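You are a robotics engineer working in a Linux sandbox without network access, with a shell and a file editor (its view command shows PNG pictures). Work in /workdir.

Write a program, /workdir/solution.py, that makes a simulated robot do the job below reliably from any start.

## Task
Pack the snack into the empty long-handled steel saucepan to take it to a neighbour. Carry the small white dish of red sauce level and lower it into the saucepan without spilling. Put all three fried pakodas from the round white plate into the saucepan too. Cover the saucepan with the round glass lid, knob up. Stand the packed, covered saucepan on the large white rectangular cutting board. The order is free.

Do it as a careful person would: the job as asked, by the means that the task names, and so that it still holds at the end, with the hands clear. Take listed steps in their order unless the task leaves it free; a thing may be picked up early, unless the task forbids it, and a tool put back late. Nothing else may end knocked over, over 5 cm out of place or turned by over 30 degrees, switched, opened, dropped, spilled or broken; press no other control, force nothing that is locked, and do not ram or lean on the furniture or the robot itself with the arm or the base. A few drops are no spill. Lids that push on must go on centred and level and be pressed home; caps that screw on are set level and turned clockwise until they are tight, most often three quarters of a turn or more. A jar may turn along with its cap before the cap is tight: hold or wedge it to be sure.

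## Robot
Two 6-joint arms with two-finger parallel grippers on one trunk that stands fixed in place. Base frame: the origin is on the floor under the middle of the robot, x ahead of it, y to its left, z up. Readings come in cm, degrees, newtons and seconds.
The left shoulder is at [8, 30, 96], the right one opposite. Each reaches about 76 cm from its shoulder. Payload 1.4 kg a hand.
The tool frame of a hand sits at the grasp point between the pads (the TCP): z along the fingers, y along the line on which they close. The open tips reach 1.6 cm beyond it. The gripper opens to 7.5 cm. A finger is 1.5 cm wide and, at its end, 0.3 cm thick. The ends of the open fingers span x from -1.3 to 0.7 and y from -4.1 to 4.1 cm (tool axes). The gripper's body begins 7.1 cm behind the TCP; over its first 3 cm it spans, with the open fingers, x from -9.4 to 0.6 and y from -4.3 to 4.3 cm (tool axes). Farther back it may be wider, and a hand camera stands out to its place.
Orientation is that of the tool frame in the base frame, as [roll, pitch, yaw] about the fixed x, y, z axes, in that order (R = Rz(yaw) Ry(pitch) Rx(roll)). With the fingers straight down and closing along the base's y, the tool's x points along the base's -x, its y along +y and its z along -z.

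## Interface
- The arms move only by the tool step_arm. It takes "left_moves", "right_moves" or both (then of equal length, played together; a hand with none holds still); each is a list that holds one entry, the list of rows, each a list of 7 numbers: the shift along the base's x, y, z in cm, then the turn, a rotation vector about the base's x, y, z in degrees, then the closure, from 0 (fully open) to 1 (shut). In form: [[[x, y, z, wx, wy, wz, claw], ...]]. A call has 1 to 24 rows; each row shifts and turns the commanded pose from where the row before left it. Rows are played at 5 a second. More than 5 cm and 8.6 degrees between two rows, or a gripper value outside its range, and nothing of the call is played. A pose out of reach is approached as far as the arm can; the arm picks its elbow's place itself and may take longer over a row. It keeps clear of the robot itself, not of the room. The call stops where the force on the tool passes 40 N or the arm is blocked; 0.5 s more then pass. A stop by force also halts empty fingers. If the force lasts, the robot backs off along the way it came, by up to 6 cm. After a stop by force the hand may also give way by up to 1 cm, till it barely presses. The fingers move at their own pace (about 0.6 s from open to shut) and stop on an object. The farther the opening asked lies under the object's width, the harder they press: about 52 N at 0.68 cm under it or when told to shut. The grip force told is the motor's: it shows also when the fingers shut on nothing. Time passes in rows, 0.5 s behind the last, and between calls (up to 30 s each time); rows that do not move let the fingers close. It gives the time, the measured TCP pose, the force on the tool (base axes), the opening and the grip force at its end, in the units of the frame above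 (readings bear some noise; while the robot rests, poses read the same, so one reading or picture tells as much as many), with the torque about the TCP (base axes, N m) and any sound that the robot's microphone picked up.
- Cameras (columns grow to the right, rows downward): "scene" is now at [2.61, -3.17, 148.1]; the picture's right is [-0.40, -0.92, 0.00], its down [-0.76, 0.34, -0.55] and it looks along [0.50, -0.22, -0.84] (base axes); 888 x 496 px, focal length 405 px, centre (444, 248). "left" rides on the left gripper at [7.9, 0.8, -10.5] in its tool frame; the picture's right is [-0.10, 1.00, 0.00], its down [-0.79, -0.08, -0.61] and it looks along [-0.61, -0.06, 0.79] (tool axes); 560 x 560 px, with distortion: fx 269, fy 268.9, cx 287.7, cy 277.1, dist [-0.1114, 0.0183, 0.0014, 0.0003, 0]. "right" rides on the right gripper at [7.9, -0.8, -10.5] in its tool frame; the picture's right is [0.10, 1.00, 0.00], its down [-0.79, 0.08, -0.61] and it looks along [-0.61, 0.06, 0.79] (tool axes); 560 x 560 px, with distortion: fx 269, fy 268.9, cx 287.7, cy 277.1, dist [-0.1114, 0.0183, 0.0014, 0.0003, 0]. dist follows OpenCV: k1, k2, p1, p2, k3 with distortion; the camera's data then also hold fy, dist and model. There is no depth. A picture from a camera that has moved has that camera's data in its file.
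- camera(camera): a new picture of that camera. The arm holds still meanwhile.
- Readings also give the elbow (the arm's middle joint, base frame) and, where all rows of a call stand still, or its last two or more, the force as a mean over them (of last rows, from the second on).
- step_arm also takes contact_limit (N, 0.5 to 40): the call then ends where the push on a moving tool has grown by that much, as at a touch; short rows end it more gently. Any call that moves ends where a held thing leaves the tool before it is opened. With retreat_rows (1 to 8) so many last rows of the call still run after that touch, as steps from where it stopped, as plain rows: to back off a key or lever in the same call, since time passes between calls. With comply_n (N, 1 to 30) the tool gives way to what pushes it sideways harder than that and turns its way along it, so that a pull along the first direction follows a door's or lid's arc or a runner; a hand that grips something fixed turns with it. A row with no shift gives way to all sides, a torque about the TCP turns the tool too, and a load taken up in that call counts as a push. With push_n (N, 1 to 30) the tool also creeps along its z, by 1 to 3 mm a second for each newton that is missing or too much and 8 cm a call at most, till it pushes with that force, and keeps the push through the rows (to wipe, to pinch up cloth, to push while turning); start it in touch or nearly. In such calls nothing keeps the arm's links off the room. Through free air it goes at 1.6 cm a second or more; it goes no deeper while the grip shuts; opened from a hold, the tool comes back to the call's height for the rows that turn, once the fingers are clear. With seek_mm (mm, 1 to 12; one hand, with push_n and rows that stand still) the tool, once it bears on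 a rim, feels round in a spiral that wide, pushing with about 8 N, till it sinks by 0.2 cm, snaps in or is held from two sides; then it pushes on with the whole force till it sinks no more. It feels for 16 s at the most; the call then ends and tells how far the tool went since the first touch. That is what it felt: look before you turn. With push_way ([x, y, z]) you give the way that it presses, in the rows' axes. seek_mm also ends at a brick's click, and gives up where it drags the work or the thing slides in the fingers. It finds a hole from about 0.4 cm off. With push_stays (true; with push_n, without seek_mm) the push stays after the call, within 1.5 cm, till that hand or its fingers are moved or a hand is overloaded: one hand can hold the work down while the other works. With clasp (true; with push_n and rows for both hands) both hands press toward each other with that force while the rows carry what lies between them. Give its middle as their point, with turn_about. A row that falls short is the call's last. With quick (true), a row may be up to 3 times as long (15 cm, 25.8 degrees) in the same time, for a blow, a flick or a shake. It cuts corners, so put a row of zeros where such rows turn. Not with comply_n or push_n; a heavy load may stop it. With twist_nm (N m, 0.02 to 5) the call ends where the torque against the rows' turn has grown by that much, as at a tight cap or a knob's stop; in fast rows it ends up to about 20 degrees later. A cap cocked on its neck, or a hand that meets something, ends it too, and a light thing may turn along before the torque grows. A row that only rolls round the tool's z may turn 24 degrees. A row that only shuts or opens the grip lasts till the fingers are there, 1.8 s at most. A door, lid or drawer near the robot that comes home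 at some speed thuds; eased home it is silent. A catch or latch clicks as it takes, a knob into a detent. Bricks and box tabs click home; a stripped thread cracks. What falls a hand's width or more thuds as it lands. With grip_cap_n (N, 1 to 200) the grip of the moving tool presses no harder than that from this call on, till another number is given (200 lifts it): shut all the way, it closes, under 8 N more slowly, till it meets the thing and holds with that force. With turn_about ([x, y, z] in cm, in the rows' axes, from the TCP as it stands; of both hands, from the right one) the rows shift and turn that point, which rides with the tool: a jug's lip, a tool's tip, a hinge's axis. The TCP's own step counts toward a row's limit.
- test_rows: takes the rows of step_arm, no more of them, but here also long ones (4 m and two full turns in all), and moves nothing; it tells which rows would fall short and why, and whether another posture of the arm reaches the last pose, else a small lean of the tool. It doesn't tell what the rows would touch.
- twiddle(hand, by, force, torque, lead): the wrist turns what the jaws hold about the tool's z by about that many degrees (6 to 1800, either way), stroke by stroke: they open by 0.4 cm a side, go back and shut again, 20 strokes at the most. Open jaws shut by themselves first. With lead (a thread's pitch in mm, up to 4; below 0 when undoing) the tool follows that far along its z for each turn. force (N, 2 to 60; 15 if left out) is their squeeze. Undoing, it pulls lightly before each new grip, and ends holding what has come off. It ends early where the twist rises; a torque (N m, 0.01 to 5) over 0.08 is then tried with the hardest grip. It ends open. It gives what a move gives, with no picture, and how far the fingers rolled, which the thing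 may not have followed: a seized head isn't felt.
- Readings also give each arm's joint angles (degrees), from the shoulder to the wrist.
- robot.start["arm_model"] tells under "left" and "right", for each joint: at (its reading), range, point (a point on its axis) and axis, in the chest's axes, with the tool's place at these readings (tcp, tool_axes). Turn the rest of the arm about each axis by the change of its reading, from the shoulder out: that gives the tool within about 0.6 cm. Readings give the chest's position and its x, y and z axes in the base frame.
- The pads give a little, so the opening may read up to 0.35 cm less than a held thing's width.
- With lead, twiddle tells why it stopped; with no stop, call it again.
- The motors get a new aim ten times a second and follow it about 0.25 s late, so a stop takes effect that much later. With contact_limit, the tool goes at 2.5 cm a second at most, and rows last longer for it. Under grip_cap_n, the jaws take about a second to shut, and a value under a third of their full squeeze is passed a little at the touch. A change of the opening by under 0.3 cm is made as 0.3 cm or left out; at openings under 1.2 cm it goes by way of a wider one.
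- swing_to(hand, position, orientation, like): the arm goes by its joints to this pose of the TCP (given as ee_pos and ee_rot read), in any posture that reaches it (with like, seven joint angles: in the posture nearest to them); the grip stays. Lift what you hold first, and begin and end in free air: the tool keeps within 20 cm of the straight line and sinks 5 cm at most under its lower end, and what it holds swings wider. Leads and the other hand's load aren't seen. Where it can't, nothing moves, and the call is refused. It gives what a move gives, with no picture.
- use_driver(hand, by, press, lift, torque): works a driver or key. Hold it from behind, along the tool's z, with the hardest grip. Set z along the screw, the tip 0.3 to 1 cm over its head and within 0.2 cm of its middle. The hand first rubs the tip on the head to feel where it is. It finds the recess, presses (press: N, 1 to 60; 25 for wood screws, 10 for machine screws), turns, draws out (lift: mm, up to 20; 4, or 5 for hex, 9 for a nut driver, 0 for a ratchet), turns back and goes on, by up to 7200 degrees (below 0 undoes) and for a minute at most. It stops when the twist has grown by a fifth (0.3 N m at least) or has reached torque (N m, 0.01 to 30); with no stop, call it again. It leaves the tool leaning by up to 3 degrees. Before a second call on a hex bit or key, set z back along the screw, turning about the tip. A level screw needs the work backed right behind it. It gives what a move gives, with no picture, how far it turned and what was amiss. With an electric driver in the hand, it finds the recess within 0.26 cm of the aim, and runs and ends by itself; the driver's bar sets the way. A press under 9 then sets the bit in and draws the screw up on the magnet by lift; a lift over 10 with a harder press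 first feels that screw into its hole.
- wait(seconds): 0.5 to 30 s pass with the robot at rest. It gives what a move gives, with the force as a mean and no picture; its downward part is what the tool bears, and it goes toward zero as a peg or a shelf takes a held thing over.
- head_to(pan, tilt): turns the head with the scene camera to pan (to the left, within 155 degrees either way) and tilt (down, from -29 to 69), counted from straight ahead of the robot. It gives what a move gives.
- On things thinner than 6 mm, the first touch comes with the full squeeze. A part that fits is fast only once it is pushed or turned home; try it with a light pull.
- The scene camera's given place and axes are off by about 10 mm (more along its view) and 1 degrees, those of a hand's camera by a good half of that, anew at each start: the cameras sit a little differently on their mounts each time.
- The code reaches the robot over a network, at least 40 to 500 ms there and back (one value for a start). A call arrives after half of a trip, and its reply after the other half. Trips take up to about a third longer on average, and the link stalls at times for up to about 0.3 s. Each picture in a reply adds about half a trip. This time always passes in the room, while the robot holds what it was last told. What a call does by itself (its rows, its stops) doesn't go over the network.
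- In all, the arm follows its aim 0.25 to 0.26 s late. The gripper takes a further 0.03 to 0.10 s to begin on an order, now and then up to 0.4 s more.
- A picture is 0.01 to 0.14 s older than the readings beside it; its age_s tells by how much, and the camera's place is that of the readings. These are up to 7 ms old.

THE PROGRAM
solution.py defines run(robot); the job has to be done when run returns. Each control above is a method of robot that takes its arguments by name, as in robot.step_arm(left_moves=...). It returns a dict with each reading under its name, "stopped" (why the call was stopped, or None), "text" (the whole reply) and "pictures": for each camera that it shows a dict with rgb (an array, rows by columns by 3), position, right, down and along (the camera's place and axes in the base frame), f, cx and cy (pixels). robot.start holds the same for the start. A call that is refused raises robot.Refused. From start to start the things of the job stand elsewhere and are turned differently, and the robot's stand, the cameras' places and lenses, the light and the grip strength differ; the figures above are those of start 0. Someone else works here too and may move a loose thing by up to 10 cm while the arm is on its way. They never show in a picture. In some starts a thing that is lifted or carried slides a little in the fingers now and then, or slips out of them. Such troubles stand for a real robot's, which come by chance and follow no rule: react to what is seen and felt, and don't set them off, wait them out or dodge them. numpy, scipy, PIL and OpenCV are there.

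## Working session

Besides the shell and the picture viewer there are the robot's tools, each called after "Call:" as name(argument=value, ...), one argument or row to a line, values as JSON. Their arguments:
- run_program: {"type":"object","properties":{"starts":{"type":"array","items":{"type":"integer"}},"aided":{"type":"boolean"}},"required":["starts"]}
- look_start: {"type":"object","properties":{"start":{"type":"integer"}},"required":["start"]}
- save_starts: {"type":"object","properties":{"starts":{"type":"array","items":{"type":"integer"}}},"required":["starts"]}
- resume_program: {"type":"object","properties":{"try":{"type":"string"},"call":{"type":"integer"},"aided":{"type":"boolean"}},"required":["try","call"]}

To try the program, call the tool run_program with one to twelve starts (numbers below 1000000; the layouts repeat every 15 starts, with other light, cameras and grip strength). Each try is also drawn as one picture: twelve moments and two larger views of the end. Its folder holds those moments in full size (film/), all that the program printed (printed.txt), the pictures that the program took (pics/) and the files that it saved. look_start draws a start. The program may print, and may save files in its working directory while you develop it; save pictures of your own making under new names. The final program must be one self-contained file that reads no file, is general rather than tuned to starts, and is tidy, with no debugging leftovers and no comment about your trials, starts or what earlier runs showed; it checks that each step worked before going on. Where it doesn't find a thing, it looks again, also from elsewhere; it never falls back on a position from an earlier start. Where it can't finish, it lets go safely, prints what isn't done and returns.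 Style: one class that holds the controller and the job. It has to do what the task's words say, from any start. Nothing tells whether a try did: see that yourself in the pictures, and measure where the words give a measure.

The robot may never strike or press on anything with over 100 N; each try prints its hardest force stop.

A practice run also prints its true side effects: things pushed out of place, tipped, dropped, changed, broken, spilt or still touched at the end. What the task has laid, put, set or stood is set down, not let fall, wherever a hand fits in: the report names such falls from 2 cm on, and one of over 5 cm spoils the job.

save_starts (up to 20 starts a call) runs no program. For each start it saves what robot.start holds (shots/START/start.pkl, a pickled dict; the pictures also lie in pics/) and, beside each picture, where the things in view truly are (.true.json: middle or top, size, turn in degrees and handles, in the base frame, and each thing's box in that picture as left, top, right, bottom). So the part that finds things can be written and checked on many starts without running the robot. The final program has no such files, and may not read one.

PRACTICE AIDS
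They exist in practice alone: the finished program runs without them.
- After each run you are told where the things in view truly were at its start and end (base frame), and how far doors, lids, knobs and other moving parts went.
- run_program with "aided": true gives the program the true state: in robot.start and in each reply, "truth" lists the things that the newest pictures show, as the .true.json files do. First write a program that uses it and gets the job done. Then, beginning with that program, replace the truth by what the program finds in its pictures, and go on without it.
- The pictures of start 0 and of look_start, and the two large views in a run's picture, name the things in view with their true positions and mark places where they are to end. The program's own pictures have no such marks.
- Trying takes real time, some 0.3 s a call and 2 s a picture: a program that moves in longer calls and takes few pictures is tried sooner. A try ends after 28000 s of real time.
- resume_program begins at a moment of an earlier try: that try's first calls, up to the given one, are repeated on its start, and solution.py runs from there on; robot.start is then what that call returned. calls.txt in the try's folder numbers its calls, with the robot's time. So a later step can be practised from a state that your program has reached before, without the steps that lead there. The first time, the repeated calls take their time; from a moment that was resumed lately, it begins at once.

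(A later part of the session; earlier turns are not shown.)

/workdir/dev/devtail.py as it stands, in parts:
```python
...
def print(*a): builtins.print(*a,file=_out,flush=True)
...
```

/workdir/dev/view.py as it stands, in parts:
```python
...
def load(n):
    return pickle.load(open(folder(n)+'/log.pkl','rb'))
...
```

```bash
cd /workdir; cat dev/p1c_pics.py; cat dev/devtail.py dev/e8.py dev/mk.sh dev/ed.py dev/off.py dev/o.sh dev/sum.sh
```

```text
# ---------------------------------------------------------------------------- pictures

def read_picture(picture):
    """A picture with its camera's data, and images in which the sauce and the batter stand out bright."""
    rgb = cv2.GaussianBlur(picture["rgb"].astype(np.float32), (0, 0), 0.8)
    grey = rgb.mean(axis=2)
    white = np.percentile(grey, 98)
    cast = np.median(rgb[(grey > 0.7 * white) & (grey <= 0.95 * white)], axis=0)
    red, green, blue = np.moveaxis(rgb * cast.mean() / cast, 2, 0)
    sauce = 150 * np.maximum(red - green - np.maximum(green - blue, 0), 0) / (red + 40)
    batter = (np.minimum(red, green) - blue - np.maximum(red - 1.25 * green, 0)) / (green + 40)
    return SimpleNamespace(rgb=picture["rgb"], grey=grey, white=white, hidden=np.zeros(grey.shape, bool),
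                           coloured={"dish": sauce, "pakoda": batter},
                           position=np.array(picture["position"], float),
                           axes=nearest_rotation([picture[k] for k in ("right", "down", "along")]),
                           focal=np.array([picture["f"], picture.get("fy", picture["f"])], float),
                           centre=np.array([picture["cx"], picture["cy"]], float),
                           lens=np.array(picture.get("dist", np.zeros(5)), float))


def to_pixels(view, points):
    """Pixels of points given in the camera's own axes."""
    depth = np.maximum(points[..., 2], 1e-2)
    x, y = points[..., 0] / depth, points[..., 1] / depth
    k1, k2, p1, p2, k3 = view.lens
    r2 = np.minimum(x * x + y * y, 4.0)
    gain = 1 + r2 * (k1 + r2 * (k2 + r2 * k3))
    return view.centre + view.focal * np.stack([x * gain + 2 * p1 * x * y + p2 * (r2 + 2 * x * x),
                                                y * gain + 2 * p2 * x * y + p1 * (r2 + 2 * y * y)], -1)


def project(view, points):
    return to_pixels(view, (points - view.position) @ view.axes.T)


def visible(view, pixels):
    size = np.array(view.grey.shape[::-1])
    index = np.clip(pixels, 0, size - 1).round().astype(int)
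    inside = ((pixels > 2) & (pixels < size - 3)).all(axis=-1)
    return inside & ~view.hidden[index[..., 1], index[..., 0]]


def sample(image, pixels):
    return map_coordinates(image, [pixels[..., 1], pixels[..., 0]], order=1, mode="nearest")


def plan_view(view, name, middle, half, cell):
    """A thing's image as seen from straight above, on the level plane through a point."""
    count = next_fast_len(int(2 * half / cell))
    steps = (np.arange(count) - count / 2) * cell
    points = middle + np.stack(np.meshgrid(steps, steps, [0.0], indexing="ij"), -1)[:, :, 0]
    pixels = project(view, points)
    image = cv2.remap(view.coloured.get(name, view.grey), np.clip(pixels, -9, 2000).astype(np.float32), None,
                      cv2.INTER_LINEAR, borderMode=cv2.BORDER_REPLICATE)
    return SimpleNamespace(points=points, image=image, cell=cell, seen=visible(view, pixels))


def silhouette(name, eye, yaw=0.0):
    """The anticlockwise outline of a thing seen from a point, both relative to the middle of its rim.
    For the dish it is the outline of the sauce, as far as the rim leaves that in view."""
    if name == "board":
        sides = heading(yaw + np.repeat(np.arange(4), 18) * np.pi / 2)
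        out, along = np.repeat(np.tile([BOARD_SIZE, BOARD_SIZE[::-1]], (2, 1)), 18, axis=0).T[..., None] / 2
        points = sides * out + np.cross(UP, sides) * (along - 2) * np.tile(np.linspace(-1, 1, 18), 4)[:, None]
        return points - RIMS[name][1] * UP * (((eye - points) * sides).sum(axis=1) > 0)[:, None]
    if name == "dish":
        points = circle(SAUCE_RADIUS) - SAUCE_DEPTH * UP
        points = points + (eye - points) * SAUCE_DEPTH / (max(eye[2], 0.5) + SAUCE_DEPTH)
        return points * np.minimum(1, DISH_INSIDE / flat(points))[:, None]
    return circle(RIMS[name][0])


def outline_responses(plan, outlines):
    """For each outline, how well the edges of a plan view run along it when it lies at each cell."""
    down, across = np.gradient(cv2.GaussianBlur(plan.image, (0, 0), 0.25 / plan.cell), plan.cell)
    spectrum = fft2((down + 1j * across) ** 2 * plan.seen / (down ** 2 + across ** 2 + 20 ** 2))
    responses = []
    for outline in outlines:
        normals = -np.exp(2j * bearing(np.roll(outline, -1, axis=0) - np.roll(outline, 1, axis=0)))
        kernel = np.zeros(spectrum.shape, np.complex64)
        np.add.at(kernel, tuple(np.round(outline[:, :2] / plan.cell).astype(int).T), normals / len(outline))
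        responses.append(ifft2(spectrum * fft2(kernel).conj()).real)
    return np.array(responses)


def peaks(response, spacing, least):
    """The cells of a response's local maxima, the highest first."""
    cells = np.argwhere((response == maximum_filter(response, spacing)) & (response > least))
    return [tuple(cell) for cell in cells[np.argsort(-response[tuple(cells.T)])]]


def find_edges(view, name, pixels, units, span):
    """For each point of an outline: its outward normal, as long as its unit, the offset of the
    nearby edge from bright to dark along it, whether that edge is clear, and whether the place
    is in view. Before something white, steel may be the darker side."""
    tangent = np.roll(pixels, -1, axis=0) - np.roll(pixels, 1, axis=0)
    normal = np.stack([-tangent[:, 1], tangent[:, 0]], 1) * (units / (flat(tangent) + 1e-9))[:, None]
    offsets = np.arange(-span, span + 0.01, 0.5)
    line = pixels[:, None] + offsets[:, None] * normal[:, None]
    image = view.coloured.get(name, view.grey)
    step = sample(image, line - 0.75 * normal[:, None]) - sample(image, line + 0.75 * normal[:, None])
    if name in ("pan", "lid"):
        beyond = np.min([sample(image, line + out * normal[:, None]) for out in (1.5, 4, 7)], axis=0)
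        step = np.where(beyond > 0.62 * view.white, np.abs(step), step)
    best = (step * (1 - 0.3 * (offsets / span) ** 2)).argmax(axis=1)
    inner = np.clip(best, 1, len(offsets) - 2)
    before, at, after = (step[np.arange(len(pixels)), inner + k] for k in (-1, 0, 1))
    offset = offsets[inner] + 0.25 * np.clip((before - after) / (before - 2 * at + after - 1e-9), -2, 2)
    in_view = visible(view, line).all(axis=1)
    return normal, offset, in_view & (at > 5) & (best == inner), in_view


def fit_outline(view, name, outline, guess, mean, cov, free, spans):
    """Fit the free values of a state with a Gaussian prior, so that outline(state), a closed row
    of points in camera axes, lies on the picture's edges. Offsets count in pixels or, close to
    the camera, in larger units."""
    state = guess.copy()
    for span in spans:
        points = outline(state)
        pixels, units = to_pixels(view, points), np.clip(20 / length(points), 1, 2.5)
        normal, offset, clear, in_view = find_edges(view, name, pixels, units, span)
        slopes = np.zeros((len(pixels), len(state)))
        for k in free:
            nudged = state.copy()
            nudged[k] += 1e-4
            slopes[:, k] = ((to_pixels(view, outline(nudged)) - pixels) * normal).sum(axis=1) / units ** 2 / 1e-4
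        rest, prior = offset, np.linalg.inv(cov)
        for scale in (span / 2, span / 3, span / 4, span / 5):
            weight = clear / (1 + (rest / scale) ** 2) ** 2 / max(1.0, span / 3) ** 2
            information = prior + slopes.T @ (weight[:, None] * slopes)
            step = np.linalg.solve(information, slopes.T @ (weight * offset) + prior @ (mean - state))
            rest = offset - slopes @ step
        state = state + step
    on_edge = clear & (np.abs(rest) < 1.2)
    return SimpleNamespace(state=state, cov=np.linalg.inv(information), support=on_edge.mean(),
                           match=on_edge.sum() / max(in_view.sum(), 1))


def fit_lid(view, seat):
    """How the lid lies on the saucepan, from both edges of its steel band: the first three values
    of the fit are its shift from the seat, the other two its tilt about x and y."""
    band = np.vstack([circle(RIMS["lid"][0], 60), circle(GLASS_RADIUS, 60)[::-1] + 0.1 * UP])
    cov = np.diag(np.square([2, 2, 0.6, 10 * DEG, 10 * DEG]))

    def outline(state):
        return (placed(band, seat + state[:3], turn(np.r_[state[3:], 0])) - view.position) @ view.axes.T

    guesses = [np.r_[miss * way[:2], rise, tilt * DEG * np.cross(way, UP)[:2]] for way in circle(1, 8)
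               for miss, rise, tilt in ((0.4, 0, 0), (1.1, 0.4, 6), (1.6, 0.4, 9), (2.4, 0.6, 14), (3.5, 0.7, 0))]
    fits = [fit_outline(view, "lid", outline, guess, np.zeros(5), cov, range(5), (10, 6, 4, 3)) for guess in guesses]
    return max(fits, key=lambda fit: fit.support)


def looks_like(view, name, rim):
    """Whether what lies inside a rim at this place looks like the thing of that name."""
    def inside(image, *shares, rise=0.0):
        pixels = project(view, rim + rise * UP + np.vstack([circle(RIMS[name][0] * share, 36) for share in shares]))
        pixels = pixels[visible(view, pixels)]
        return sample(image, pixels) if len(pixels) > 10 else np.array([np.nan])

    if name == "dish":
        return np.percentile(inside(view.coloured[name], 0.2, 0.4, 0.6), 70) > 35
    if name == "lid":
        return np.median(inside(view.grey, 0.05, 0.1, rise=KNOB_OVER_RIM)) < 0.45 * view.white
    low, middle = np.percentile(inside(view.grey, 0.45, 0.6, 0.75, 0.82), [20, 50]) / view.white
    if name == "pan":
        return low < 0.7 and middle > 0.2 and np.percentile(inside(view.coloured["pakoda"], 0.3, 0.6, 0.8), 70) < 2 * BATTER
    return low > 0.6


def handle_scores(view, rim):
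    """For each whole degree round the saucepan, how clearly a pair of edges runs outward there."""
    angles, radii = degrees(0, 359, 1), np.linspace(11.5, HANDLE_END - 1.5, 24)[:, None, None]
    offsets = np.arange(0.4, 1.9, 0.25)[:, None, None, None]
    edges = []
    for side in (-1, 1):
        aside = offsets * heading(angles + side * np.pi / 2)
        pixels = project(view, rim - HANDLE_DROP * UP + radii * heading(angles) + aside)
        grey, seen = sample(view.grey, pixels), visible(view, pixels)
        step = (grey[2:] - grey[:-2]) * (seen[2:] & seen[:-2])
        step = np.abs(np.median(step.reshape(-1, 3, 8, 360), axis=2)).max(axis=0)
        edges.append(step / (step + 15))
    return gaussian_filter1d(np.minimum(*edges).mean(axis=0), 1.5, mode="wrap")


def find_pakodas(view, middle, radius):
    """The middles of the pakodas that lie within a radius of a point, at that point's height."""
    plan = plan_view(view, "pakoda", middle, radius + 4, 0.15)
    batter = ((plan.image > BATTER) & plan.seen).astype(np.uint8)
    batter = cv2.morphologyEx(batter, cv2.MORPH_CLOSE, cv2.getStructuringElement(cv2.MORPH_ELLIPSE, (5, 5)))
    thickness = plan.cell * cv2.GaussianBlur(cv2.distanceTransform(batter, cv2.DIST_L2, 5), (0, 0), 1.5)
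    cores = []
    for cell in peaks(thickness, int(1.6 / plan.cell), 0.75):
        if all(flat(plan.points[cell] - other) > 2.3 for other in cores):
            cores.append(plan.points[cell])
    if not cores:
        return []
    points, colours = plan.points[batter > 0], plan.image[batter > 0]
    distances = flat(points - np.array(cores)[:, None])
    blobs = (distances == distances.min(axis=0)) & (distances < 2.3)
    found = [points[blob].mean(axis=0) for blob in blobs if colours[blob].mean() > 1.5 * BATTER]
    return [place for place in found if flat(place - middle) < radius]


def gripper_outline(view):
    """The dark gripper against a bright background: its mask and its contour."""
    large = cv2.resize(view.rgb.max(axis=2).astype(np.float32), None, fx=4, fy=4, interpolation=cv2.INTER_CUBIC)
    dark = cv2.morphologyEx((large < 100).astype(np.uint8), cv2.MORPH_OPEN, np.ones((7, 7)))
    labels = cv2.connectedComponents(dark)[1]
    body = (labels == labels[int(0.9 * len(labels)), labels.shape[1] // 2]).astype(np.uint8)
    contour = max(cv2.findContours(body, cv2.RETR_EXTERNAL, cv2.CHAIN_APPROX_NONE)[0], key=len)
    return body[2::4, 2::4], contour[:, 0] / 4 - 0.375


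def fit_mount(view, side, gap, position, axes):
    """The hand camera's true place and axes in the tool frame, from the corners of the fingers."""
    corners = (FINGER_CORNERS + np.outer(FINGER_SIDES, [0, gap / 2, 0])) * [1, side, 1]
    ways = np.array([[0, -1], [0, -1], [1, 0], [-1, 0], [-0.7, -0.7]]) * [side, 1]
    contour = gripper_outline(view)[1]

    def expected(x):
        return to_pixels(view, (corners - position - x[:3] @ axes) @ (turn(x[3:]) @ axes).T)

    x = np.zeros(6)
    for windows in ([45, 45, 70, 70, 0], [12, 12, 20, 20, 14]):
        found, weight = expected(x), np.zeros((5, 1))
        for k, window in enumerate(windows):
            near = contour[flat(contour - found[k]) < window]
            if len(near):
                reach = near @ ways[k]
                found[k], weight[k] = near[reach > reach.max() - 0.6].mean(axis=0), 2 if k < 2 else 1
        fit = least_squares(lambda x: np.r_[(weight * (expected(x) - found)).ravel(),
                                            x / [0.35, 0.35, 0.8, 0.007, 0.007, 0.007]], x, loss="soft_l1")
        x = fit.x
    good = weight.all() and np.sort(np.abs(fit.fun[:10]))[-3] < 1.5
    return SimpleNamespace(position=position + x[:3] @ axes, axes=turn(x[3:]) @ axes, good=good)



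import pickle,builtins,traceback,time,copy,zlib
np.set_printoptions(precision=2,suppress=True,linewidth=200)
_out=open('out.txt','w')
def print(*a): builtins.print(*a,file=_out,flush=True)
NAMES={'pan':'saucepan','dish':'dip dish','plate':'side plate','lid':'saucepan lid','board':'plastic board','pakoda':'pakoda'}
class Spy:
    def __init__(s,robot):
        s.robot=robot;s.start=robot.start;s.Refused=robot.Refused;s.log=[];s.moves=[];s.wall=[];s.last=robot.start;s.tag='';s.truth={};s.calls=0;s.owner=None;s.note(robot.start)
    def note(s,r):
        fresh={}
        for t in r.get('truth') or []: fresh.setdefault(t['name'],[]).append(t)
        s.truth.update(fresh);s.fresh=fresh
    def __getattr__(s,name):
        def call(**kw):
            t0=time.time();r=getattr(s.robot,name)(**kw);s.calls+=1;s.note(r);s.wall.append((name,time.time()-t0,r.get('time_s')))
            if name=='camera':
                c=kw['camera'];o=s.owner
                tag='/'.join(f.name for f in traceback.extract_stack()[:-1] if hasattr(SnackPacker,f.name) and f.name not in('picture','do_job','look','attempt'))
                tag='/'.join(dict.fromkeys(tag.split('/')))
                s.log.append(dict(tag=tag,call=s.calls,cam=c,pic=r['pictures'][c],read={k:v for k,v in s.last.items() if k not in('pictures','truth')},truth=r.get('truth'),state=o.state.copy(),cov=o.cov.copy(),base=dict(o.base),
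                    extra=copy.deepcopy({k:v for k,v in vars(o).items() if k not in('robot','spy','arm','mount','reading','state','cov','base')})))
                print(f'  pic {len(s.log)-1} [{s.calls} {s.last["time_s"]}s] {c} {tag}')
            elif 'time_s' in r:
                s.last=r;s.moves.append(dict(call=s.calls,name=name,kw=kw,read={k:v for k,v in r.items() if k!='pictures'}))
                for l in r['text'].split('\n'):
                    if 'reach' in l or 'sound' in l or 'hear' in l: print('   !',s.calls,l)
                if r['stopped']: print('   STOP',s.calls,r['stopped'])
            return r
        return call
class Dev(SnackPacker):
    def __init__(s,robot):
        s.spy=Spy(robot);s.spy.owner=s;SnackPacker.__init__(s,s.spy)
    def say(s,h,t=''):
        r=s.reading;print(f'[{s.spy.calls} {r["time_s"]}s]',t,h,s.pose(h)[0],'gap',r[h+'_finger_gap'],'grip',r[h+'_grasp_force'],'F',r.get(h+'_mean force',r[h+'_contact_force']))
    def true(s,n,near=None):
        T=s.spy.truth.get(NAMES[n])
        if not T: return None
        t=min(T,key=lambda t:flat(np.array(t['centre'])-(near if near is not None else 0)));c=np.array(t['centre'])
        if n=='pan': c=c-8.3*heading(t['yaw']*DEG)
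        return c,t
    def tell(s,n,est=None,t0=''):
        x=s.true(n,est)
        if x is None: print('     ',t0,n,'est',est);return
        c,t=x;print('     ',t0,n,'true',c,'yaw',t['yaw'],'tilt',t['tilt'],t['foot_top_z'],'' if NAMES[n] in s.spy.fresh else '(old)','' if est is None else f'err {(est-c)[:2]}')
    def sight(s,view,name,*a,**k):
        r=SnackPacker.sight(s,view,name,*a,**k)
        if r is None: s.tell(name,s.rim(name),'NOT SEEN')
        else: s.tell(name,r,'seen')
        return r
    def see_pakodas(s,view,known,middle,radius):
        r=SnackPacker.see_pakodas(s,view,known,middle,radius)
        print('      pakodas',len(r),*[f'{p} err {(p-s.true("pakoda",p)[0])[:2] if s.true("pakoda",p) else ""}' for p in r])
        return r
    def move(s,h,p,R,**k):
        r=SnackPacker.move(s,h,p,R,**k);s.say(h,f'move short {r:.2f} rot {length(turn_between(s.pose(h)[1],R))/DEG:.1f}')
        if s.held: s.tell(s.held.name,None if s.held.name!='pakoda' else s.pose(h)[0])
        return r
    def set_gap(s,h,*a,**k):
        SnackPacker.set_gap(s,h,*a,**k);s.say(h,f'gap {a}')
    def take(s,h,n,*a,**k):
        print(f'== take {n} {h}');s.before_take(n);SnackPacker.take(s,h,n,*a,**k)
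    def lift(s):
        h,n=s.held.hand,s.held.name
        if n!='pakoda': s.picture(h)
        SnackPacker.lift(s)
        if n!='pakoda': s.picture(h)
        if n=='pan': s.picture('scene')
    def sight_cover(s,view):
        r=SnackPacker.sight_cover(s,view);print('   COVER',r,'tilt',s.lid_tilt/DEG,'base',s.base['lid']-s.base['pan'],'off',s.rim('lid')-s.rim('pan'));s.tell('lid',s.rim('lid'));s.tell('pan',s.rim('pan'));return r
    def before_take(s,n): pass
    def land(s,p,R):
        r=SnackPacker.land(s,p,R);s.say(s.held.hand,f'landed {r:.2f} {(s.pose(s.held.hand)[0]-p)}');s.tell(s.held.name);return r
    def let_go(s):
        n,h=s.held.name,s.held.hand;SnackPacker.let_go(s);s.tell(n,s.pose(h)[0] if n=='pakoda' else s.rim(n),'let go')
    def set_down(s,*a,**k):
        n=s.held.name;print(f'== set_down {n}',a[1:]);return SnackPacker.set_down(s,*a,**k)
    def save(s):
        for m in s.mount.values(): m.view=SimpleNamespace(**{k:v for k,v in vars(m.view).items() if k not in('fits','fit')})
        pickle.dump(dict(start=s.spy.start,log=s.spy.log,moves=s.spy.moves,wall=s.spy.wall,mount=s.mount,end={k:v for k,v in vars(s).items() if k not in('robot','spy')}),open('log.pkl','wb'))
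def run(robot):
    b=Dev(robot);t=time.process_time()
    try: main(b)
    except Exception: print(traceback.format_exc());builtins.print('EXC')
    finally:
        print('END',b.reading['time_s'],'calls',b.spy.calls,'pics',len(b.spy.log),'cpu',time.process_time()-t);b.save()
def main(b):
    b.do_job()
#!/bin/bash
cd /workdir/dev; cat p[0-9]*.py devtail.py "$@" > ../solution.py
def sub(f,a,b,n=1):
    s=open(f).read();assert s.count(a)>=1,(f,a);assert n==0 or s.count(a)==n,(f,a,s.count(a));open(f,'w').write(s.replace(a,b))
def block(f,start,end,new):
    s=open(f).read();i=s.index(start);j=s.index(end,i) if end else len(s);open(f,'w').write(s[:i]+new+s[j:])
G,P,C,M,L,J='p1a_geom.py','p1c_pics.py','p2_core.py','p3_move.py','p4_look.py','p5_job.py'
import view as V,glob,os,sys,pickle
_src=''.join(open(f'/workdir/dev/{f}').read() for f in sorted(os.listdir('/workdir/dev')) if f[0]=='p' and f[1].isdigit() and f.endswith('.py'))
exec(_src)
np.set_printoptions(precision=2,suppress=True,linewidth=200)
class Fake:
    def camera(s,camera): return {'pictures':{camera:s.pic}}
def at(D,i):
    r=Fake();r.start=D['start'];b=SnackPacker(r);b.mount=D['mount'];e=D['log'][i]
    b.reading=e['read'];n=len(e['state']);b.state[:n]=e['state'];b.cov[:n,:n]=e['cov'];b.base.update(e['base']);r.pic=e['pic']
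    for k,v in e.get('extra',{}).items(): setattr(b,k,v)
    return b,b.picture(e['cam'])
def truth(D,i,n): return [t for t in D['log'][i]['truth'] or [] if t['name']==n]
def draw(v,curves,S=1,im=None):
    im=cv2.resize(v.rgb,None,fx=S,fy=S,interpolation=cv2.INTER_CUBIC) if im is None else im
    for c,col in zip(curves,[(0,255,0),(255,0,255),(0,255,255),(255,255,0)]*9):
        for p in c: cv2.circle(im,tuple(int(x) for x in np.clip((p+.5)*S,-999,9999)),1,col,-1)
    return im if v.camera=='scene' else np.ascontiguousarray(im[::-1,::-1])
def rect(c,s,z):
    P=np.array([[-1,-1],[1,-1],[1,1],[-1,1],[-1,-1]])*np.array(s)/2+c
    return np.vstack([np.c_[np.linspace(a,b,40)[3:-3],np.full(34,z)] for a,b in zip(P,P[1:])])
def true_pose(b,v,T,spans=(25,20,12,8,5,3,3)):
    h=v.camera;c=np.array(T['dip dish'][:2]+[89.95])
    B=rect(T['plastic board'][:2],[26,38],88.1);B[68:,2]=87.1
    shapes=[circle(9.96,144)+(T['side plate'][:2]+[88.9]),B,c+silhouette('dish',v.position-c)]
    x=np.zeros(6)
    def px(x,s): return to_pixels(v,(s-v.position-x[:3])@(v.axes@turn(x[3:]).T).T)
    for span in spans:
        obs=[]
        for s in shapes:
            p=px(x,s);n,o,cl,_=find_edges(v,p,span);obs.append((p+n*o[:,None],n,cl))
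        f=least_squares(lambda x:np.r_[np.concatenate([(((px(x,s)-t)*n).sum(1))[cl] for s,(t,n,cl) in zip(shapes,obs)]),x/[1,1,1,.05,.05,.05]],x,loss='cauchy',f_scale=span/5);x=f.x
    m=b.mount[h];axes=v.axes@turn(x[3:]).T;tool=axes.T@m.axes;tcp=v.position+x[:3]-tool@m.position
    return tcp,tool,np.median(np.abs(f.fun)),[px(x,s) for s in shapes]
#!/bin/bash
# compact view of out.txt: o.sh RUN START
cat /workdir/runs/$(printf %03d $1)_start$2/out.txt | sed 's/ *true / T/; s/ yaw / y/; s/ grip / g/; s/  */ /g; s/\[ /[/g; s/pack_pakodas/pp/; s/bring_pan_near/bpn/; s/move short/ms/; s/check_place/cp/'| cut -c1-${3:-150}
#!/bin/bash
for d in /workdir/runs/$(printf %03d $1)_start*; do s=${d##*start}; echo "#$s $(grep -E '^END' $d/out.txt | cut -c1-50) | $(grep -E '^(The job|Not done)' $d/out.txt | cut -c1-60)"; grep -E "Setback|COVER|Error|STOP" $d/out.txt | sed 's/  */ /g; s/stopped in row//' | cut -c1-${2:-120} | uniq -c | sed 's/  */ /g' | head -${3:-9}; done
```

```bash
cd /workdir; ls runs/014_start29; cat runs/014_start29/printed.txt | head -30; dev/o.sh 14 29 170 | sed -n 30,175p
```

```text
calls.txt
film
film.png
log.pkl
out.txt
pics
printed.txt
solution.py
 seen board T[72. -20.1 87.5] y-90.0 tilt 0 [87.0, 88.1] (old) err [0.25 0.21]
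 seen plate T[51.5 26.3 88. ] y-90.0 tilt 0 [87.0, 89.0] err [-0.24 0.02]
 seen pan T[44.69 -7.05 91.9 ] y150.0 tilt 0 [87.0, 96.7] err [-0.16 0.09]
 seen dish T[70.8 15.4 88.5] y86.0 tilt 0 [87.0, 90.0] err [-0.14 0.15]
 seen lid T[44.7 -33.7 89.9] y84.0 tilt 0 [87.0, 92.8] err [0.25 0.01]
 pakodas 3 [48.51 22.16 89.01] err [-0.49 -0.14] [48.45 30.02 89.01] err [-0.55 -0.28] [55.01 26.21 89.01] err [-0.49 -0.09]
 pakodas 4 [68.47 6.92 88.41] err [12.97 -19.38] [48.97 22.4 88.41] err [-0.03 0.1 ] [48.93 30.32 88.41] err [-0.07 0.02] [55.55 26.48 88.41] err [0.05 0.18]
== take pan right
 pic 16 [33 62.4s] right attempt/pp/bpn/take/look_at
 seen pan T[44.69 -7.05 91.9 ] y150.0 tilt 0 [87.0, 96.7] err [-0.09 0.12]
[35 67.5s] ms 0.19 rot 0.3 right [48.25 -14.53 99.67] gap 4.0 g0.2 F [2.4, 1.4, -0.2]
 pic 17 [36 67.5s] right attempt/pp/bpn/take/cp
 seen pan T[44.69 -7.05 91.9 ] y150.0 tilt 0 [87.0, 96.7] err [-0.03 -0.02]
[38 71.7s] ms 0.06 rot 0.4 right [48.32 -14.57 94.03] gap 4.0 g0.0 F [-0.8, 0.0, 1.2]
[39 73.2s] gap (0, 60) right [48.33 -14.53 94.04] gap 0.67 g55.4 F [-2.56, 0.4, 1.35]
 pic 18 [40 73.2s] right attempt/pp/bpn/take/lift
[43 79.3s] ms 0.18 rot 0.4 right [48.43 -14.54 97.86] gap 0.67 g54.6 F [3.6, 1.0, -5.6]
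 pan T[44.66 -7.42 95.9 ] y151.0 tilt 1 [90.6, 101.2] 
 pic 19 [44 79.3s] right attempt/pp/bpn/take/lift
 pic 20 [45 79.3s] scene attempt/pp/bpn/take/lift
== set_down pan ()
[48 86.7s] ms 0.25 rot 0.7 right [52.36 -3.16 97.87] gap 0.67 g55.1 F [3.1, 0.3, -5.9]
 pan T[44.6 -1.26 95.8 ] y-160.0 tilt 2 [90.3, 101.2] 
[50 91.2s] landed 0.17 [0.02 -0.17 0.17] right [52.42 -3.42 94.27] gap 0.67 g55.0 F [-1.8, -1.0, 1.1]
 pan T[44.6 -1.46 91.9 ] y-160.0 tilt 0 [87.0, 96.8] 
[51 93.5s] gap (3.27,) right [52.44 -3.4 94.31] gap 3.24 g0.0 F [0.09, -0.04, -0.01]
 let go pan T[44.6 -1.56 91.9 ] y-160.0 tilt 0 [87.0, 96.7] err [-0.31 0.33]
 pic 21 [55 105.8s] left attempt/pp/look_into_pan
 seen pan T[44.6 -1.56 91.9 ] y-160.0 tilt 0 [87.0, 96.7] err [-0.13 -0.21]
 pakodas 0
== take pakoda left
 pic 22 [57 112.1s] left attempt/pp/take/look_at
 pakodas 1 [47.97 30.89 89.01] err [-1.03 0.59]
[59 115.5s] ms 0.38 rot 0.5 left [48.03 30.91 92.75] gap 5.41 g0.0 F [0.3, 0.6, -0.3]
 pic 23 [60 115.5s] left attempt/pp/take/cp
 pakodas 1 [47.99 30.63 89.01] err [-1.01 0.33]
[61 117.6s] ms 0.16 rot 0.5 left [47.9 30.59 89.76] gap 5.41 g0.1 F [5.7, 0.0, 0.6]
[63 121.7s] gap (0, 3) left [47.83 30.58 89.69] gap 3.31 g6.5 F [5.67, 0.15, 0.74]
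 STOP 64 stopped in row 6 (left hand): the held thing left the tool; the commanded pose is now the measured one
Setback: the pakoda slipped out of the fingers
 pic 24 [67 129.7s] scene attempt/recover/survey
 seen board T[72. -20.1 87.5] y-90.0 tilt 0 [87.0, 88.1] (old) err [0.13 0.55]
 seen plate T[51.5 26.3 88. ] y-90.0 tilt 0 [87.0, 89.0] err [-0.61 0.26]
 seen pan T[44.6 -1.56 91.9 ] y-160.0 tilt 0 [87.0, 96.7] err [-0.42 0.11]
 seen dish T[70.8 15.4 88.5] y86.0 tilt 0 [87.0, 90.0] err [-0.47 0.46]
 seen lid T[44.7 -33.7 89.9] y84.0 tilt 0 [87.0, 92.8] err [0.23 0.13]
 pakodas 3 [48.13 22.32 89.03] err [-0.87 0.02] [48.3 30.64 89.03] err [-1. -0.16] [54.55 26.3 89.03] err [-0.95 0. ]
 pakodas 4 [68.21 7.24 88.43] err [12.71 -19.06] [48.6 22.55 88.43] err [-0.4 0.25] [48.76 30.96 88.43] err [-0.54 0.16] [55.15 26.67 88.43] err [-0.35 0.37]
 pic 25 [69 135.2s] left attempt/pp/look_into_pan
 seen pan T[44.6 -1.56 91.9 ] y-160.0 tilt 0 [87.0, 96.7] err [-0.33 -0.14]
 pakodas 0
== take pakoda left
 pic 26 [71 141.3s] left attempt/pp/take/look_at
 pakodas 1 [48.24 31.31 89.03] err [-1.06 0.51]
[73 144.6s] ms 0.21 rot 0.1 left [48.39 31.35 93.01] gap 5.38 g0.0 F [5.5, -0.4, 1.3]
 pic 27 [74 144.6s] left attempt/pp/take/cp
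 pakodas 1 [48.29 31.02 89.03] err [-1.01 0.22]
[76 147.7s] ms 0.22 rot 0.7 left [48.32 30.95 89.83] gap 5.38 g0.0 F [2.5, 0.2, 1.2]
[78 151.8s] gap (0, 3) left [48.28 31.01 89.84] gap 2.76 g3.0 F [-3.21, 0.39, 0.0]
[79 153.6s] ms 0.04 rot 0.3 left [48.28 30.98 92.35] gap 2.76 g3.1 F [-4.2, 1.2, -2.0]
 pakoda T[48.9 31.1 91.8] y-56.0 tilt 31 [89.7, 93.9] err [-0.62 -0.12]
== set_down pakoda ('pan',)
[81 160.9s] ms 0.06 rot 0.3 left [43.05 -0.25 100.57] gap 2.76 g2.6 F [-4.4, 3.7, -1.9]
 pakoda T[43.3 -0.2 99.8] y-32.0 tilt 12 [98.0, 101.5] err [-0.25 -0.05]
 pic 28 [82 160.9s] left attempt/pp/set_down/cp
 seen pan T[44.6 -1.56 91.9 ] y-160.0 tilt 0 [87.0, 96.7] err [-0.56 -0.15]
[86 167.6s] ms 0.48 rot 1.1 left [40.39 -1.87 92.98] gap 2.76 g2.3 F [2.4, -2.5, 0.3]
 pakoda T[40.7 -1.7 92.1] y-33.0 tilt 13 [90.3, 93.8] err [-0.31 -0.17]
[90 172.7s] ms 0.29 rot 0.7 left [40.34 -2.02 90.2 ] gap 2.76 g2.4 F [-1.7, 1.7, 1.8]
 pakoda T[40.7 -1.9 89.4] y-33.0 tilt 12 [87.7, 91.2] err [-0.36 -0.12]
[91 174.2s] gap (3.5599999999999996,) left [40.28 -2.16 90.34] gap 3.54 g0.1 F [-0.07, 0.19, 3.94]
 let go pakoda T[40.6 -2.1 88.8] y-40.0 tilt 0 [87.5, 90.0] err [-0.32 -0.06]
 pic 29 [94 180.1s] left attempt/pp/look_into_pan
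 seen pan T[44.6 -1.56 91.9 ] y-160.0 tilt 0 [87.0, 96.7] err [-0.38 -0.04]
 pakodas 1 [40.32 -2.5 88.9 ] err [-0.28 -0.4 ]
== take pakoda left
 pic 30 [96 187.2s] left attempt/pp/take/look_at
 pakodas 1 [48.15 22.51 89.03] err [-0.85 0.21]
[98 190.4s] ms 0.11 rot 0.2 left [48.08 22.46 93.13] gap 5.36 g0.0 F [-1.1, -0.6, 0.8]
 pic 31 [99 190.4s] left attempt/pp/take/cp
 pakodas 1 [48.22 22.22 89.03] err [-0.78 -0.08]
[100 192.6s] ms 0.23 rot 0.2 left [48.37 22.27 89.83] gap 5.36 g0.2 F [-0.6, -0.5, 1.3]
[102 196.5s] gap (0, 3) left [48.33 22.24 89.64] gap 3.08 g6.4 F [0.14, 0.39, 1.69]
 STOP 103 stopped in row 4 (left hand): the held thing left the tool; the commanded pose is now the measured one
Setback: the pakoda slipped out of the fingers
 pic 32 [106 203.8s] scene attempt/recover/survey
 seen board T[72. -20.1 87.5] y-90.0 tilt 0 [87.0, 88.1] (old) err [0.13 0.6 ]
 seen plate T[51.5 26.3 88. ] y-90.0 tilt 0 [87.0, 89.0] err [-0.69 0.23]
 seen pan T[44.6 -1.56 91.9 ] y-160.0 tilt 0 [87.0, 96.7] err [-0.48 0.1 ]
 seen dish T[70.8 15.4 88.5] y86.0 tilt 0 [87.0, 90.0] err [-0.6 0.51]
 seen lid T[44.7 -33.7 89.9] y84.0 tilt 0 [87.0, 92.8] err [0.25 0.12]
 pakodas 1 [54.45 26.34 89.12] err [-1.05 0.04]
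 pakodas 2 [68.27 7.25 88.52] err [12.77 -19.05] [54.95 26.59 88.52] err [-0.55 0.29]
 pic 33 [108 209.3s] left attempt/pp/look_into_pan
 seen pan T[44.6 -1.56 91.9 ] y-160.0 tilt 0 [87.0, 96.7] err [-0.37 -0.07]
 pakodas 1 [40.39 -2.33 88.81] err [-0.21 -0.23]
== take pakoda left
 ! 109 heard: thud
 pic 34 [110 214.9s] left attempt/pp/take/look_at
 pakodas 1 [54.56 26.75 89.12] err [-0.94 0.45]
[113 219.4s] ms 0.14 rot 0.1 left [54.58 26.69 93.19] gap 5.38 g0.0 F [4.2, -0.2, 0.1]
 pic 35 [114 219.4s] left attempt/pp/take/cp
 pakodas 1 [54.63 26.49 89.12] err [-0.87 0.19]
[118 224.8s] ms 0.29 rot 0.5 left [54.65 26.44 90.05] gap 5.38 g0.0 F [-1.5, 0.5, 1.0]
[120 228.9s] gap (0, 3) left [54.8 26.46 89.94] gap 2.78 g5.9 F [3.55, 0.35, 2.27]
[121 230.7s] ms 0.20 rot 0.4 left [54.46 26.46 92.4 ] gap 2.78 g5.9 F [-6.5, 0.4, -2.1]
 pakoda T[55.3 26.1 91.5] y-100.0 tilt 12 [89.9, 93.1] err [-0.84 0.36]
== set_down pakoda ('pan',)
[123 238.3s] ms 0.11 rot 0.2 left [42.88 -0.3 100.7 ] gap 2.78 g6.6 F [-5.2, 3.8, -1.7]
 pakoda T[43.4 -0.6 99.6] y-135.0 tilt 20 [97.8, 101.4] err [-0.52 0.3 ]
 pic 36 [124 238.3s] left attempt/pp/set_down/cp
 seen pan T[44.6 -1.56 91.9 ] y-160.0 tilt 0 [87.0, 96.7] err [-0.56 0.02]
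[128 245.4s] ms 0.27 rot 0.6 left [41.72 -6.13 92.03] gap 2.78 g6.0 F [2.6, -3.1, -0.4]
 pakoda T[42.1 -6.3 90.7] y-136.0 tilt 20 [89.0, 92.4] err [-0.38 0.17]
[132 251.0s] ms 0.29 rot 0.3 left [41.87 -6.22 90.05] gap 2.78 g5.6 F [0.4, -0.8, 5.0]
 pakoda T[42.2 -6.5 89. ] y-134.0 tilt 26 [86.9, 91.2] err [-0.33 0.28]
[133 252.5s] gap (3.58,) left [42.03 -6.35 90.16] gap 3.56 g0.0 F [-2.3, 1.71, 4.18]
 let go pakoda T[42.6 -6.6 88.7] y-135.0 tilt 0 [87.5, 90.0] err [-0.57 0.25]
 pic 37 [136 258.1s] left attempt/pp/look_into_pan
 seen pan T[44.6 -1.56 91.9 ] y-160.0 tilt 0 [87.0, 96.7] err [-0.31 0.18]
 pakodas 3 [46.93 -5.67 88.87] err [0.13 0.03] [39.24 -0.37 88.83] err [-0.16 -0.07] [41.16 -4.76 88.86] err [-0.14 0.14]
 pic 38 [138 261.5s] left attempt/pp/look_at
 seen plate T[51.5 26.3 88. ] y-90.0 tilt 0 [87.0, 89.0] err [-1. 0.53]
 pakodas 0
 pakodas 0
== take dish left
 pic 39 [140 265.0s] left attempt/pack_dish/take/look_at
 seen dish T[70.8 15.4 88.5] y86.0 tilt 0 [87.0, 90.0] err [-0.72 0.4 ]
[142 268.6s] ms 0.10 rot 0.3 left [67.55 19.23 93.61] gap 2.19 g0.0 F [-8.6, 2.4, -1.3]
 pic 40 [143 268.6s] left attempt/pack_dish/take/cp
 seen dish T[70.8 15.4 88.5] y86.0 tilt 0 [87.0, 90.0] err [-0.72 0.35]
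[147 274.7s] ms 0.18 rot 0.3 left [67.44 19.23 91.05] gap 2.19 g0.0 F [0.7, 0.1, -2.3]
[148 276.2s] gap (0, 60) left [67.51 19.21 91.13] gap 0.35 g55.2 F [1.8, -0.24, -0.28]
 pic 41 [149 276.2s] left attempt/pack_dish/take/lift
[150 278.1s] ms 0.45 rot 0.8 left [67.16 19.31 93.28] gap 0.35 g55.0 F [-6.4, 1.2, -4.0]
 dish T[70.2 15.7 90.6] y84.0 tilt 1 [89.0, 92.2] 
 pic 42 [151 278.1s] left attempt/pack_dish/take/lift
== set_down dish ('plate',)
 STOP 152 stopped in row 10 (left hand): the held thing left the tool; the commanded pose is now the measured one
Setback: the dish slipped out of the fingers
 pic 43 [155 286.9s] scene attempt/recover/survey
 seen board T[72. -20.1 87.5] y-90.0 tilt 0 [87.0, 88.1] (old) err [0.11 0.63]
 seen plate T[51.4 26.4 88. ] y-90.0 tilt 0 [87.0, 89.0] err [-0.73 0.2 ]
 seen pan T[44.6 -1.56 91.9 ] y-160.0 tilt 0 [87.0, 96.7] err [-0.49 0.15]
 seen dish T[63.3 19.8 88.8] y90.0 tilt 7 [86.6, 91.0] err [-0.19 0.32]
 seen lid T[44.7 -33.7 89.9] y84.0 tilt 0 [87.0, 92.8] err [0.26 0.11]
```

```bash
cd /workdir; cat > dev/mv.py <<'E'
import sys,pickle,numpy as np
np.set_printoptions(precision=2,suppress=True,linewidth=200)
sys.path.insert(0,'/workdir/dev')
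run,start,a,b=map(int,sys.argv[1:5]);name=sys.argv[5] if len(sys.argv)>5 else None
D=pickle.load(open(f'/workdir/runs/{run:03d}_start{start}/log.pkl','rb'))
for m in D['moves']:
    if a<=m['call']<=b:
        r=m['read'];kw=m['kw']
        for h in('left','right'):
            if h+'_moves' in kw:
                R=np.array(kw[h+'_moves'][0])
                print(m['call'],r['time_s'],h,'rows',len(R),'sum',R[:,:6].sum(0),'claw',round(R[-1,6],2),'| pos',r[h+'_ee_pos'],'gap',r[h+'_finger_gap'],'g',r[h+'_grasp_force'],'F',r[h+'_contact_force'],(r['stopped'] or '')[:60])
                if len(sys.argv)>6: print(R)
        if name:
            for t in r.get('truth') or []:
                if name in t['name']: print('       ',t['name'],t['centre'],t['yaw'],t['tilt'],t['foot_top_z'])
E
python dev/mv.py 14 29 100 110 pakoda; python dev/mv.py 14 29 61 66 pakoda;  python dev/mv.py 14 29 147 153 dip v; cat runs/014_start29/printed.txt | tail -5
```

```text
100 192.6 left rows 7 sum [ 0.08 -0.2  -3.44 -0.15 -0.19  0.  ] claw 0.28 | pos [49.31, 21.98, 89.54] gap 5.36 g 0.2 F [-0.6, -0.5, 1.3] 
        pakoda [40.6, -2.1, 88.8] -40.0 0 [87.5, 90.0]
        pakoda [49.0, 22.3, 88.8] -90.0 0 [87.6, 90.0]
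        pakoda [55.5, 26.3, 88.9] -90.0 0 [87.6, 90.1]
101 195.3 left rows 3 sum [0. 0. 0. 0. 0. 0.] claw 1.0 | pos [49.28, 21.95, 89.35] gap 3.1 g 6.7 F [-0.1, -0.3, 1.8] 
        pakoda [40.6, -2.1, 88.8] -40.0 0 [87.5, 90.0]
        pakoda [49.2, 22.2, 88.8] -93.0 0 [87.6, 90.0]
        pakoda [55.5, 26.3, 88.9] -90.0 0 [87.6, 90.1]
102 196.5 left rows 3 sum [0. 0. 0. 0. 0. 0.] claw 1.0 | pos [49.27, 21.95, 89.35] gap 3.08 g 6.4 F [0.4, 1.3, 1.5] 
        pakoda [40.6, -2.1, 88.8] -40.0 0 [87.5, 90.0]
        pakoda [49.2, 22.2, 88.8] -93.0 0 [87.6, 90.0]
        pakoda [55.5, 26.3, 88.9] -90.0 0 [87.6, 90.1]
103 198.2 left rows 6 sum [-0.13  0.02  2.68 -0.02  0.19  0.13] claw 1.0 | pos [49.08, 22.03, 90.52] gap 2.69 g 6.0 F [-0.1, 0.3, 0.4] stopped in row 4 (left hand): the held thing left the tool; 
        pakoda [40.6, -2.1, 88.8] -40.0 0 [87.5, 90.0]
        pakoda [48.6, 21.6, 89.7] -107.0 27 [87.6, 91.8]
        pakoda [55.5, 26.3, 88.9] -90.0 0 [87.6, 90.1]
104 199.8 left rows 5 sum [ 0.02 -0.    3.   -0.   -0.    0.  ] claw 1.0 | pos [49.0, 22.03, 93.14] gap 2.69 g 5.2 F [0.1, 0.1, -1.0] 
        pakoda [40.6, -2.1, 88.8] -40.0 0 [87.5, 90.0]
        pakoda [48.6, 21.6, 92.3] -107.0 27 [90.2, 94.4]
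        pakoda [55.5, 26.3, 88.9] -90.0 0 [87.6, 90.1]
105 203.8 left rows 16 sum [-28.55  32.84  13.28  28.51  -7.59 -13.09] claw 1.0 | pos [20.5, 54.34, 106.26] gap 2.69 g 5.5 F [1.2, -1.2, -3.2] 
        pakoda [40.6, -2.1, 88.8] -40.0 0 [87.5, 90.0]
        pakoda [21.0, 53.4, 104.5] -121.0 46 [101.9, 107.1]
        pakoda [55.5, 26.3, 88.9] -90.0 0 [87.6, 90.1]
107 209.3 left rows 21 sum [ 23.44 -56.64   2.63 -36.07  -8.44 -27.53] claw 1.0 | pos [43.85, -1.62, 109.8] gap 2.69 g 5.5 F [-4.6, 5.0, -4.0] 
        pakoda [40.6, -2.1, 88.8] -40.0 0 [87.5, 90.0]
        pakoda [43.4, -1.4, 108.2] -135.0 54 [105.6, 110.7]
        pakoda [55.5, 26.3, 88.9] -90.0 0 [87.6, 90.1]
109 214.9 left rows 11 sum [  9.25  29.42 -14.06   4.99  26.73  49.09] claw 0.28 | pos [53.17, 27.29, 95.74] gap 5.38 g 0.1 F [-6.7, -0.6, -3.0] 
        pakoda [40.6, -2.1, 88.8] -40.0 0 [87.5, 90.0]
        pakoda [45.0, -6.3, 88.4] -162.0 157 [86.4, 90.5]
        pakoda [55.5, 26.3, 88.9] -90.0 0 [87.6, 90.1]
61 117.6 left rows 6 sum [-0.06 -0.31 -3.13 -0.06 -0.5   0.23] claw 0.28 | pos [48.81, 30.28, 89.87] gap 5.41 g 0.1 F [5.7, 0.0, 0.6] 
        pakoda [49.0, 30.3, 88.9] -90.0 0 [87.6, 90.1]
        pakoda [49.0, 22.3, 88.8] -90.0 0 [87.6, 90.0]
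        pakoda [55.5, 26.3, 88.9] -90.0 0 [87.6, 90.1]
62 120.5 left rows 3 sum [0. 0. 0. 0. 0. 0.] claw 1.0 | pos [48.74, 30.27, 89.79] gap 3.31 g 6.0 F [5.8, 0.8, 1.1] 
        pakoda [49.0, 30.3, 88.9] -90.0 0 [87.6, 90.2]
        pakoda [49.0, 22.3, 88.8] -90.0 0 [87.6, 90.0]
        pakoda [55.5, 26.3, 88.9] -90.0 0 [87.6, 90.1]
63 121.7 left rows 3 sum [0. 0. 0. 0. 0. 0.] claw 1.0 | pos [48.74, 30.27, 89.8] gap 3.31 g 6.5 F [6.1, -0.3, -0.1] 
        pakoda [49.0, 30.3, 88.9] -90.0 0 [87.6, 90.2]
        pakoda [49.0, 22.3, 88.8] -90.0 0 [87.6, 90.0]
        pakoda [55.5, 26.3, 88.9] -90.0 0 [87.6, 90.1]
64 124.3 left rows 6 sum [ 0.14  0.03  2.57 -0.1  -0.08  0.41] claw 1.0 | pos [48.8, 30.37, 92.41] gap 1.54 g 0.0 F [0.3, 0.8, 0.2] stopped in row 6 (left hand): the held thing left the tool; 
        pakoda [49.3, 30.8, 88.9] -94.0 0 [87.6, 90.1]
        pakoda [49.0, 22.3, 88.8] -90.0 0 [87.6, 90.0]
        pakoda [55.5, 26.3, 88.9] -90.0 0 [87.6, 90.1]
65 126.0 left rows 5 sum [-0.01  0.    3.   -0.    0.01 -0.  ] claw 1.0 | pos [48.73, 30.36, 95.68] gap 0.0 g 0.0 F [-5.7, 0.2, -2.4] 
        pakoda [49.3, 30.8, 88.9] -94.0 0 [87.6, 90.1]
        pakoda [49.0, 22.3, 88.8] -90.0 0 [87.6, 90.0]
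        pakoda [55.5, 26.3, 88.9] -90.0 0 [87.6, 90.1]
66 129.7 left rows 15 sum [-28.35  24.42  10.79   0.22 -31.98  90.43] claw 1.0 | pos [20.51, 54.87, 105.8] gap 0.0 g 0.1 F [1.9, 0.8, 0.4] 
        pakoda [49.3, 30.8, 88.9] -94.0 0 [87.6, 90.1]
        pakoda [49.0, 22.3, 88.8] -90.0 0 [87.6, 90.0]
        pakoda [55.5, 26.3, 88.9] -90.0 0 [87.6, 90.1]
147 274.7 left rows 4 sum [ 0.06 -0.05  0.8  -0.21 -0.49 -0.22] claw 0.71 | pos [68.05, 18.32, 91.68] gap 2.19 g 0.0 F [0.7, 0.1, -2.3] 
[[ 0.01 -0.01  0.18 -0.05 -0.11 -0.05  0.71]
 [ 0.03 -0.03  0.45 -0.12 -0.27 -0.12  0.71]
 [ 0.01 -0.01  0.18 -0.05 -0.11 -0.05  0.71]
 [ 0.    0.    0.    0.    0.    0.    0.71]]
        dip dish [70.8, 15.4, 88.5] 86.0 0 [87.0, 90.0]
148 276.2 left rows 3 sum [0. 0. 0. 0. 0. 0.] claw 1.0 | pos [68.11, 18.3, 91.76] gap 0.35 g 55.2 F [2.4, -0.3, -0.1] 
[[0. 0. 0. 0. 0. 0. 1.]
 [0. 0. 0. 0. 0. 0. 1.]
 [0. 0. 0. 0. 0. 0. 1.]]
        dip dish [70.6, 15.6, 88.5] 85.0 0 [87.0, 90.0]
150 278.1 left rows 5 sum [ 0.1  -0.05  2.22  0.06  0.02 -0.22] claw 1.0 | pos [67.8, 18.4, 93.9] gap 0.35 g 55.0 F [-6.4, 1.2, -4.0] 
[[ 0.01 -0.01  0.32  0.01  0.   -0.03  1.  ]
 [ 0.04 -0.02  0.79  0.02  0.01 -0.08  1.  ]
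 [ 0.04 -0.02  0.79  0.02  0.01 -0.08  1.  ]
 [ 0.01 -0.01  0.32  0.01  0.   -0.03  1.  ]
 [ 0.    0.    0.    0.    0.    0.    1.  ]]
        dip dish [70.2, 15.7, 90.6] 84.0 1 [89.0, 92.2]
152 281.4 left rows 23 sum [-18.98  11.33   0.42   0.31  -0.52   0.13] claw 1.0 | pos [60.91, 19.83, 99.41] gap 0.0 g 42.1 F [-0.3, 0.5, -0.6] stopped in row 10 (left hand): the held thing left the tool;
[[-0.41  0.08  0.29 -0.   -0.   -0.    1.  ]
 [-1.02  0.2   0.73 -0.   -0.   -0.    1.  ]
 [-1.02  0.2   0.73 -0.   -0.   -0.    1.  ]
 [-1.02  0.2   0.73 -0.   -0.   -0.    1.  ]
 [-1.02  0.2   0.73 -0.   -0.   -0.    1.  ]
 [-1.02  0.2   0.73 -0.   -0.   -0.    1.  ]
 [-1.02  0.2   0.73 -0.   -0.   -0.    1.  ]
 [-0.41  0.08  0.29 -0.   -0.   -0.    1.  ]
 [-0.38  0.31 -0.14  0.01 -0.02  0.    1.  ]
 [-0.94  0.78 -0.36  0.03 -0.04  0.01  1.  ]
 [-0.94  0.78 -0.36  0.03 -0.04  0.01  1.  ]
 [-0.94  0.78 -0.36  0.03 -0.04  0.01  1.  ]
 [-0.94  0.78 -0.36  0.03 -0.04  0.01  1.  ]
 [-0.94  0.78 -0.36  0.03 -0.04  0.01  1.  ]
 [-0.94  0.78 -0.36  0.03 -0.04  0.01  1.  ]
 [-0.94  0.78 -0.36  0.03 -0.04  0.01  1.  ]
 [-0.94  0.78 -0.36  0.03 -0.04  0.01  1.  ]
 [-0.94  0.78 -0.36  0.03 -0.04  0.01  1.  ]
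 [-0.94  0.78 -0.36  0.03 -0.04  0.01  1.  ]
 [-0.94  0.78 -0.36  0.03 -0.04  0.01  1.  ]
 [-0.94  0.78 -0.36  0.03 -0.04  0.01  1.  ]
 [-0.38  0.31 -0.14  0.01 -0.02  0.    1.  ]
 [ 0.    0.    0.    0.    0.    0.    1.  ]]
        dip dish [63.3, 19.8, 88.8] 90.0 7 [86.6, 91.0]
153 283.0 left rows 5 sum [ 0.03 -0.01  3.   -0.   -0.   -0.  ] claw 1.0 | pos [60.91, 19.8, 102.77] gap 0.0 g 42.0 F [-4.1, 1.1, -2.6] 
[[ 0.   -0.    0.43 -0.   -0.   -0.    1.  ]
 [ 0.01 -0.    1.07 -0.   -0.   -0.    1.  ]
 [ 0.01 -0.    1.07 -0.   -0.   -0.    1.  ]
 [ 0.   -0.    0.43 -0.   -0.   -0.    1.  ]
 [ 0.    0.    0.    0.    0.    0.    1.  ]]
        dip dish [63.3, 19.8, 88.8] 90.0 7 [86.6, 91.0]
```

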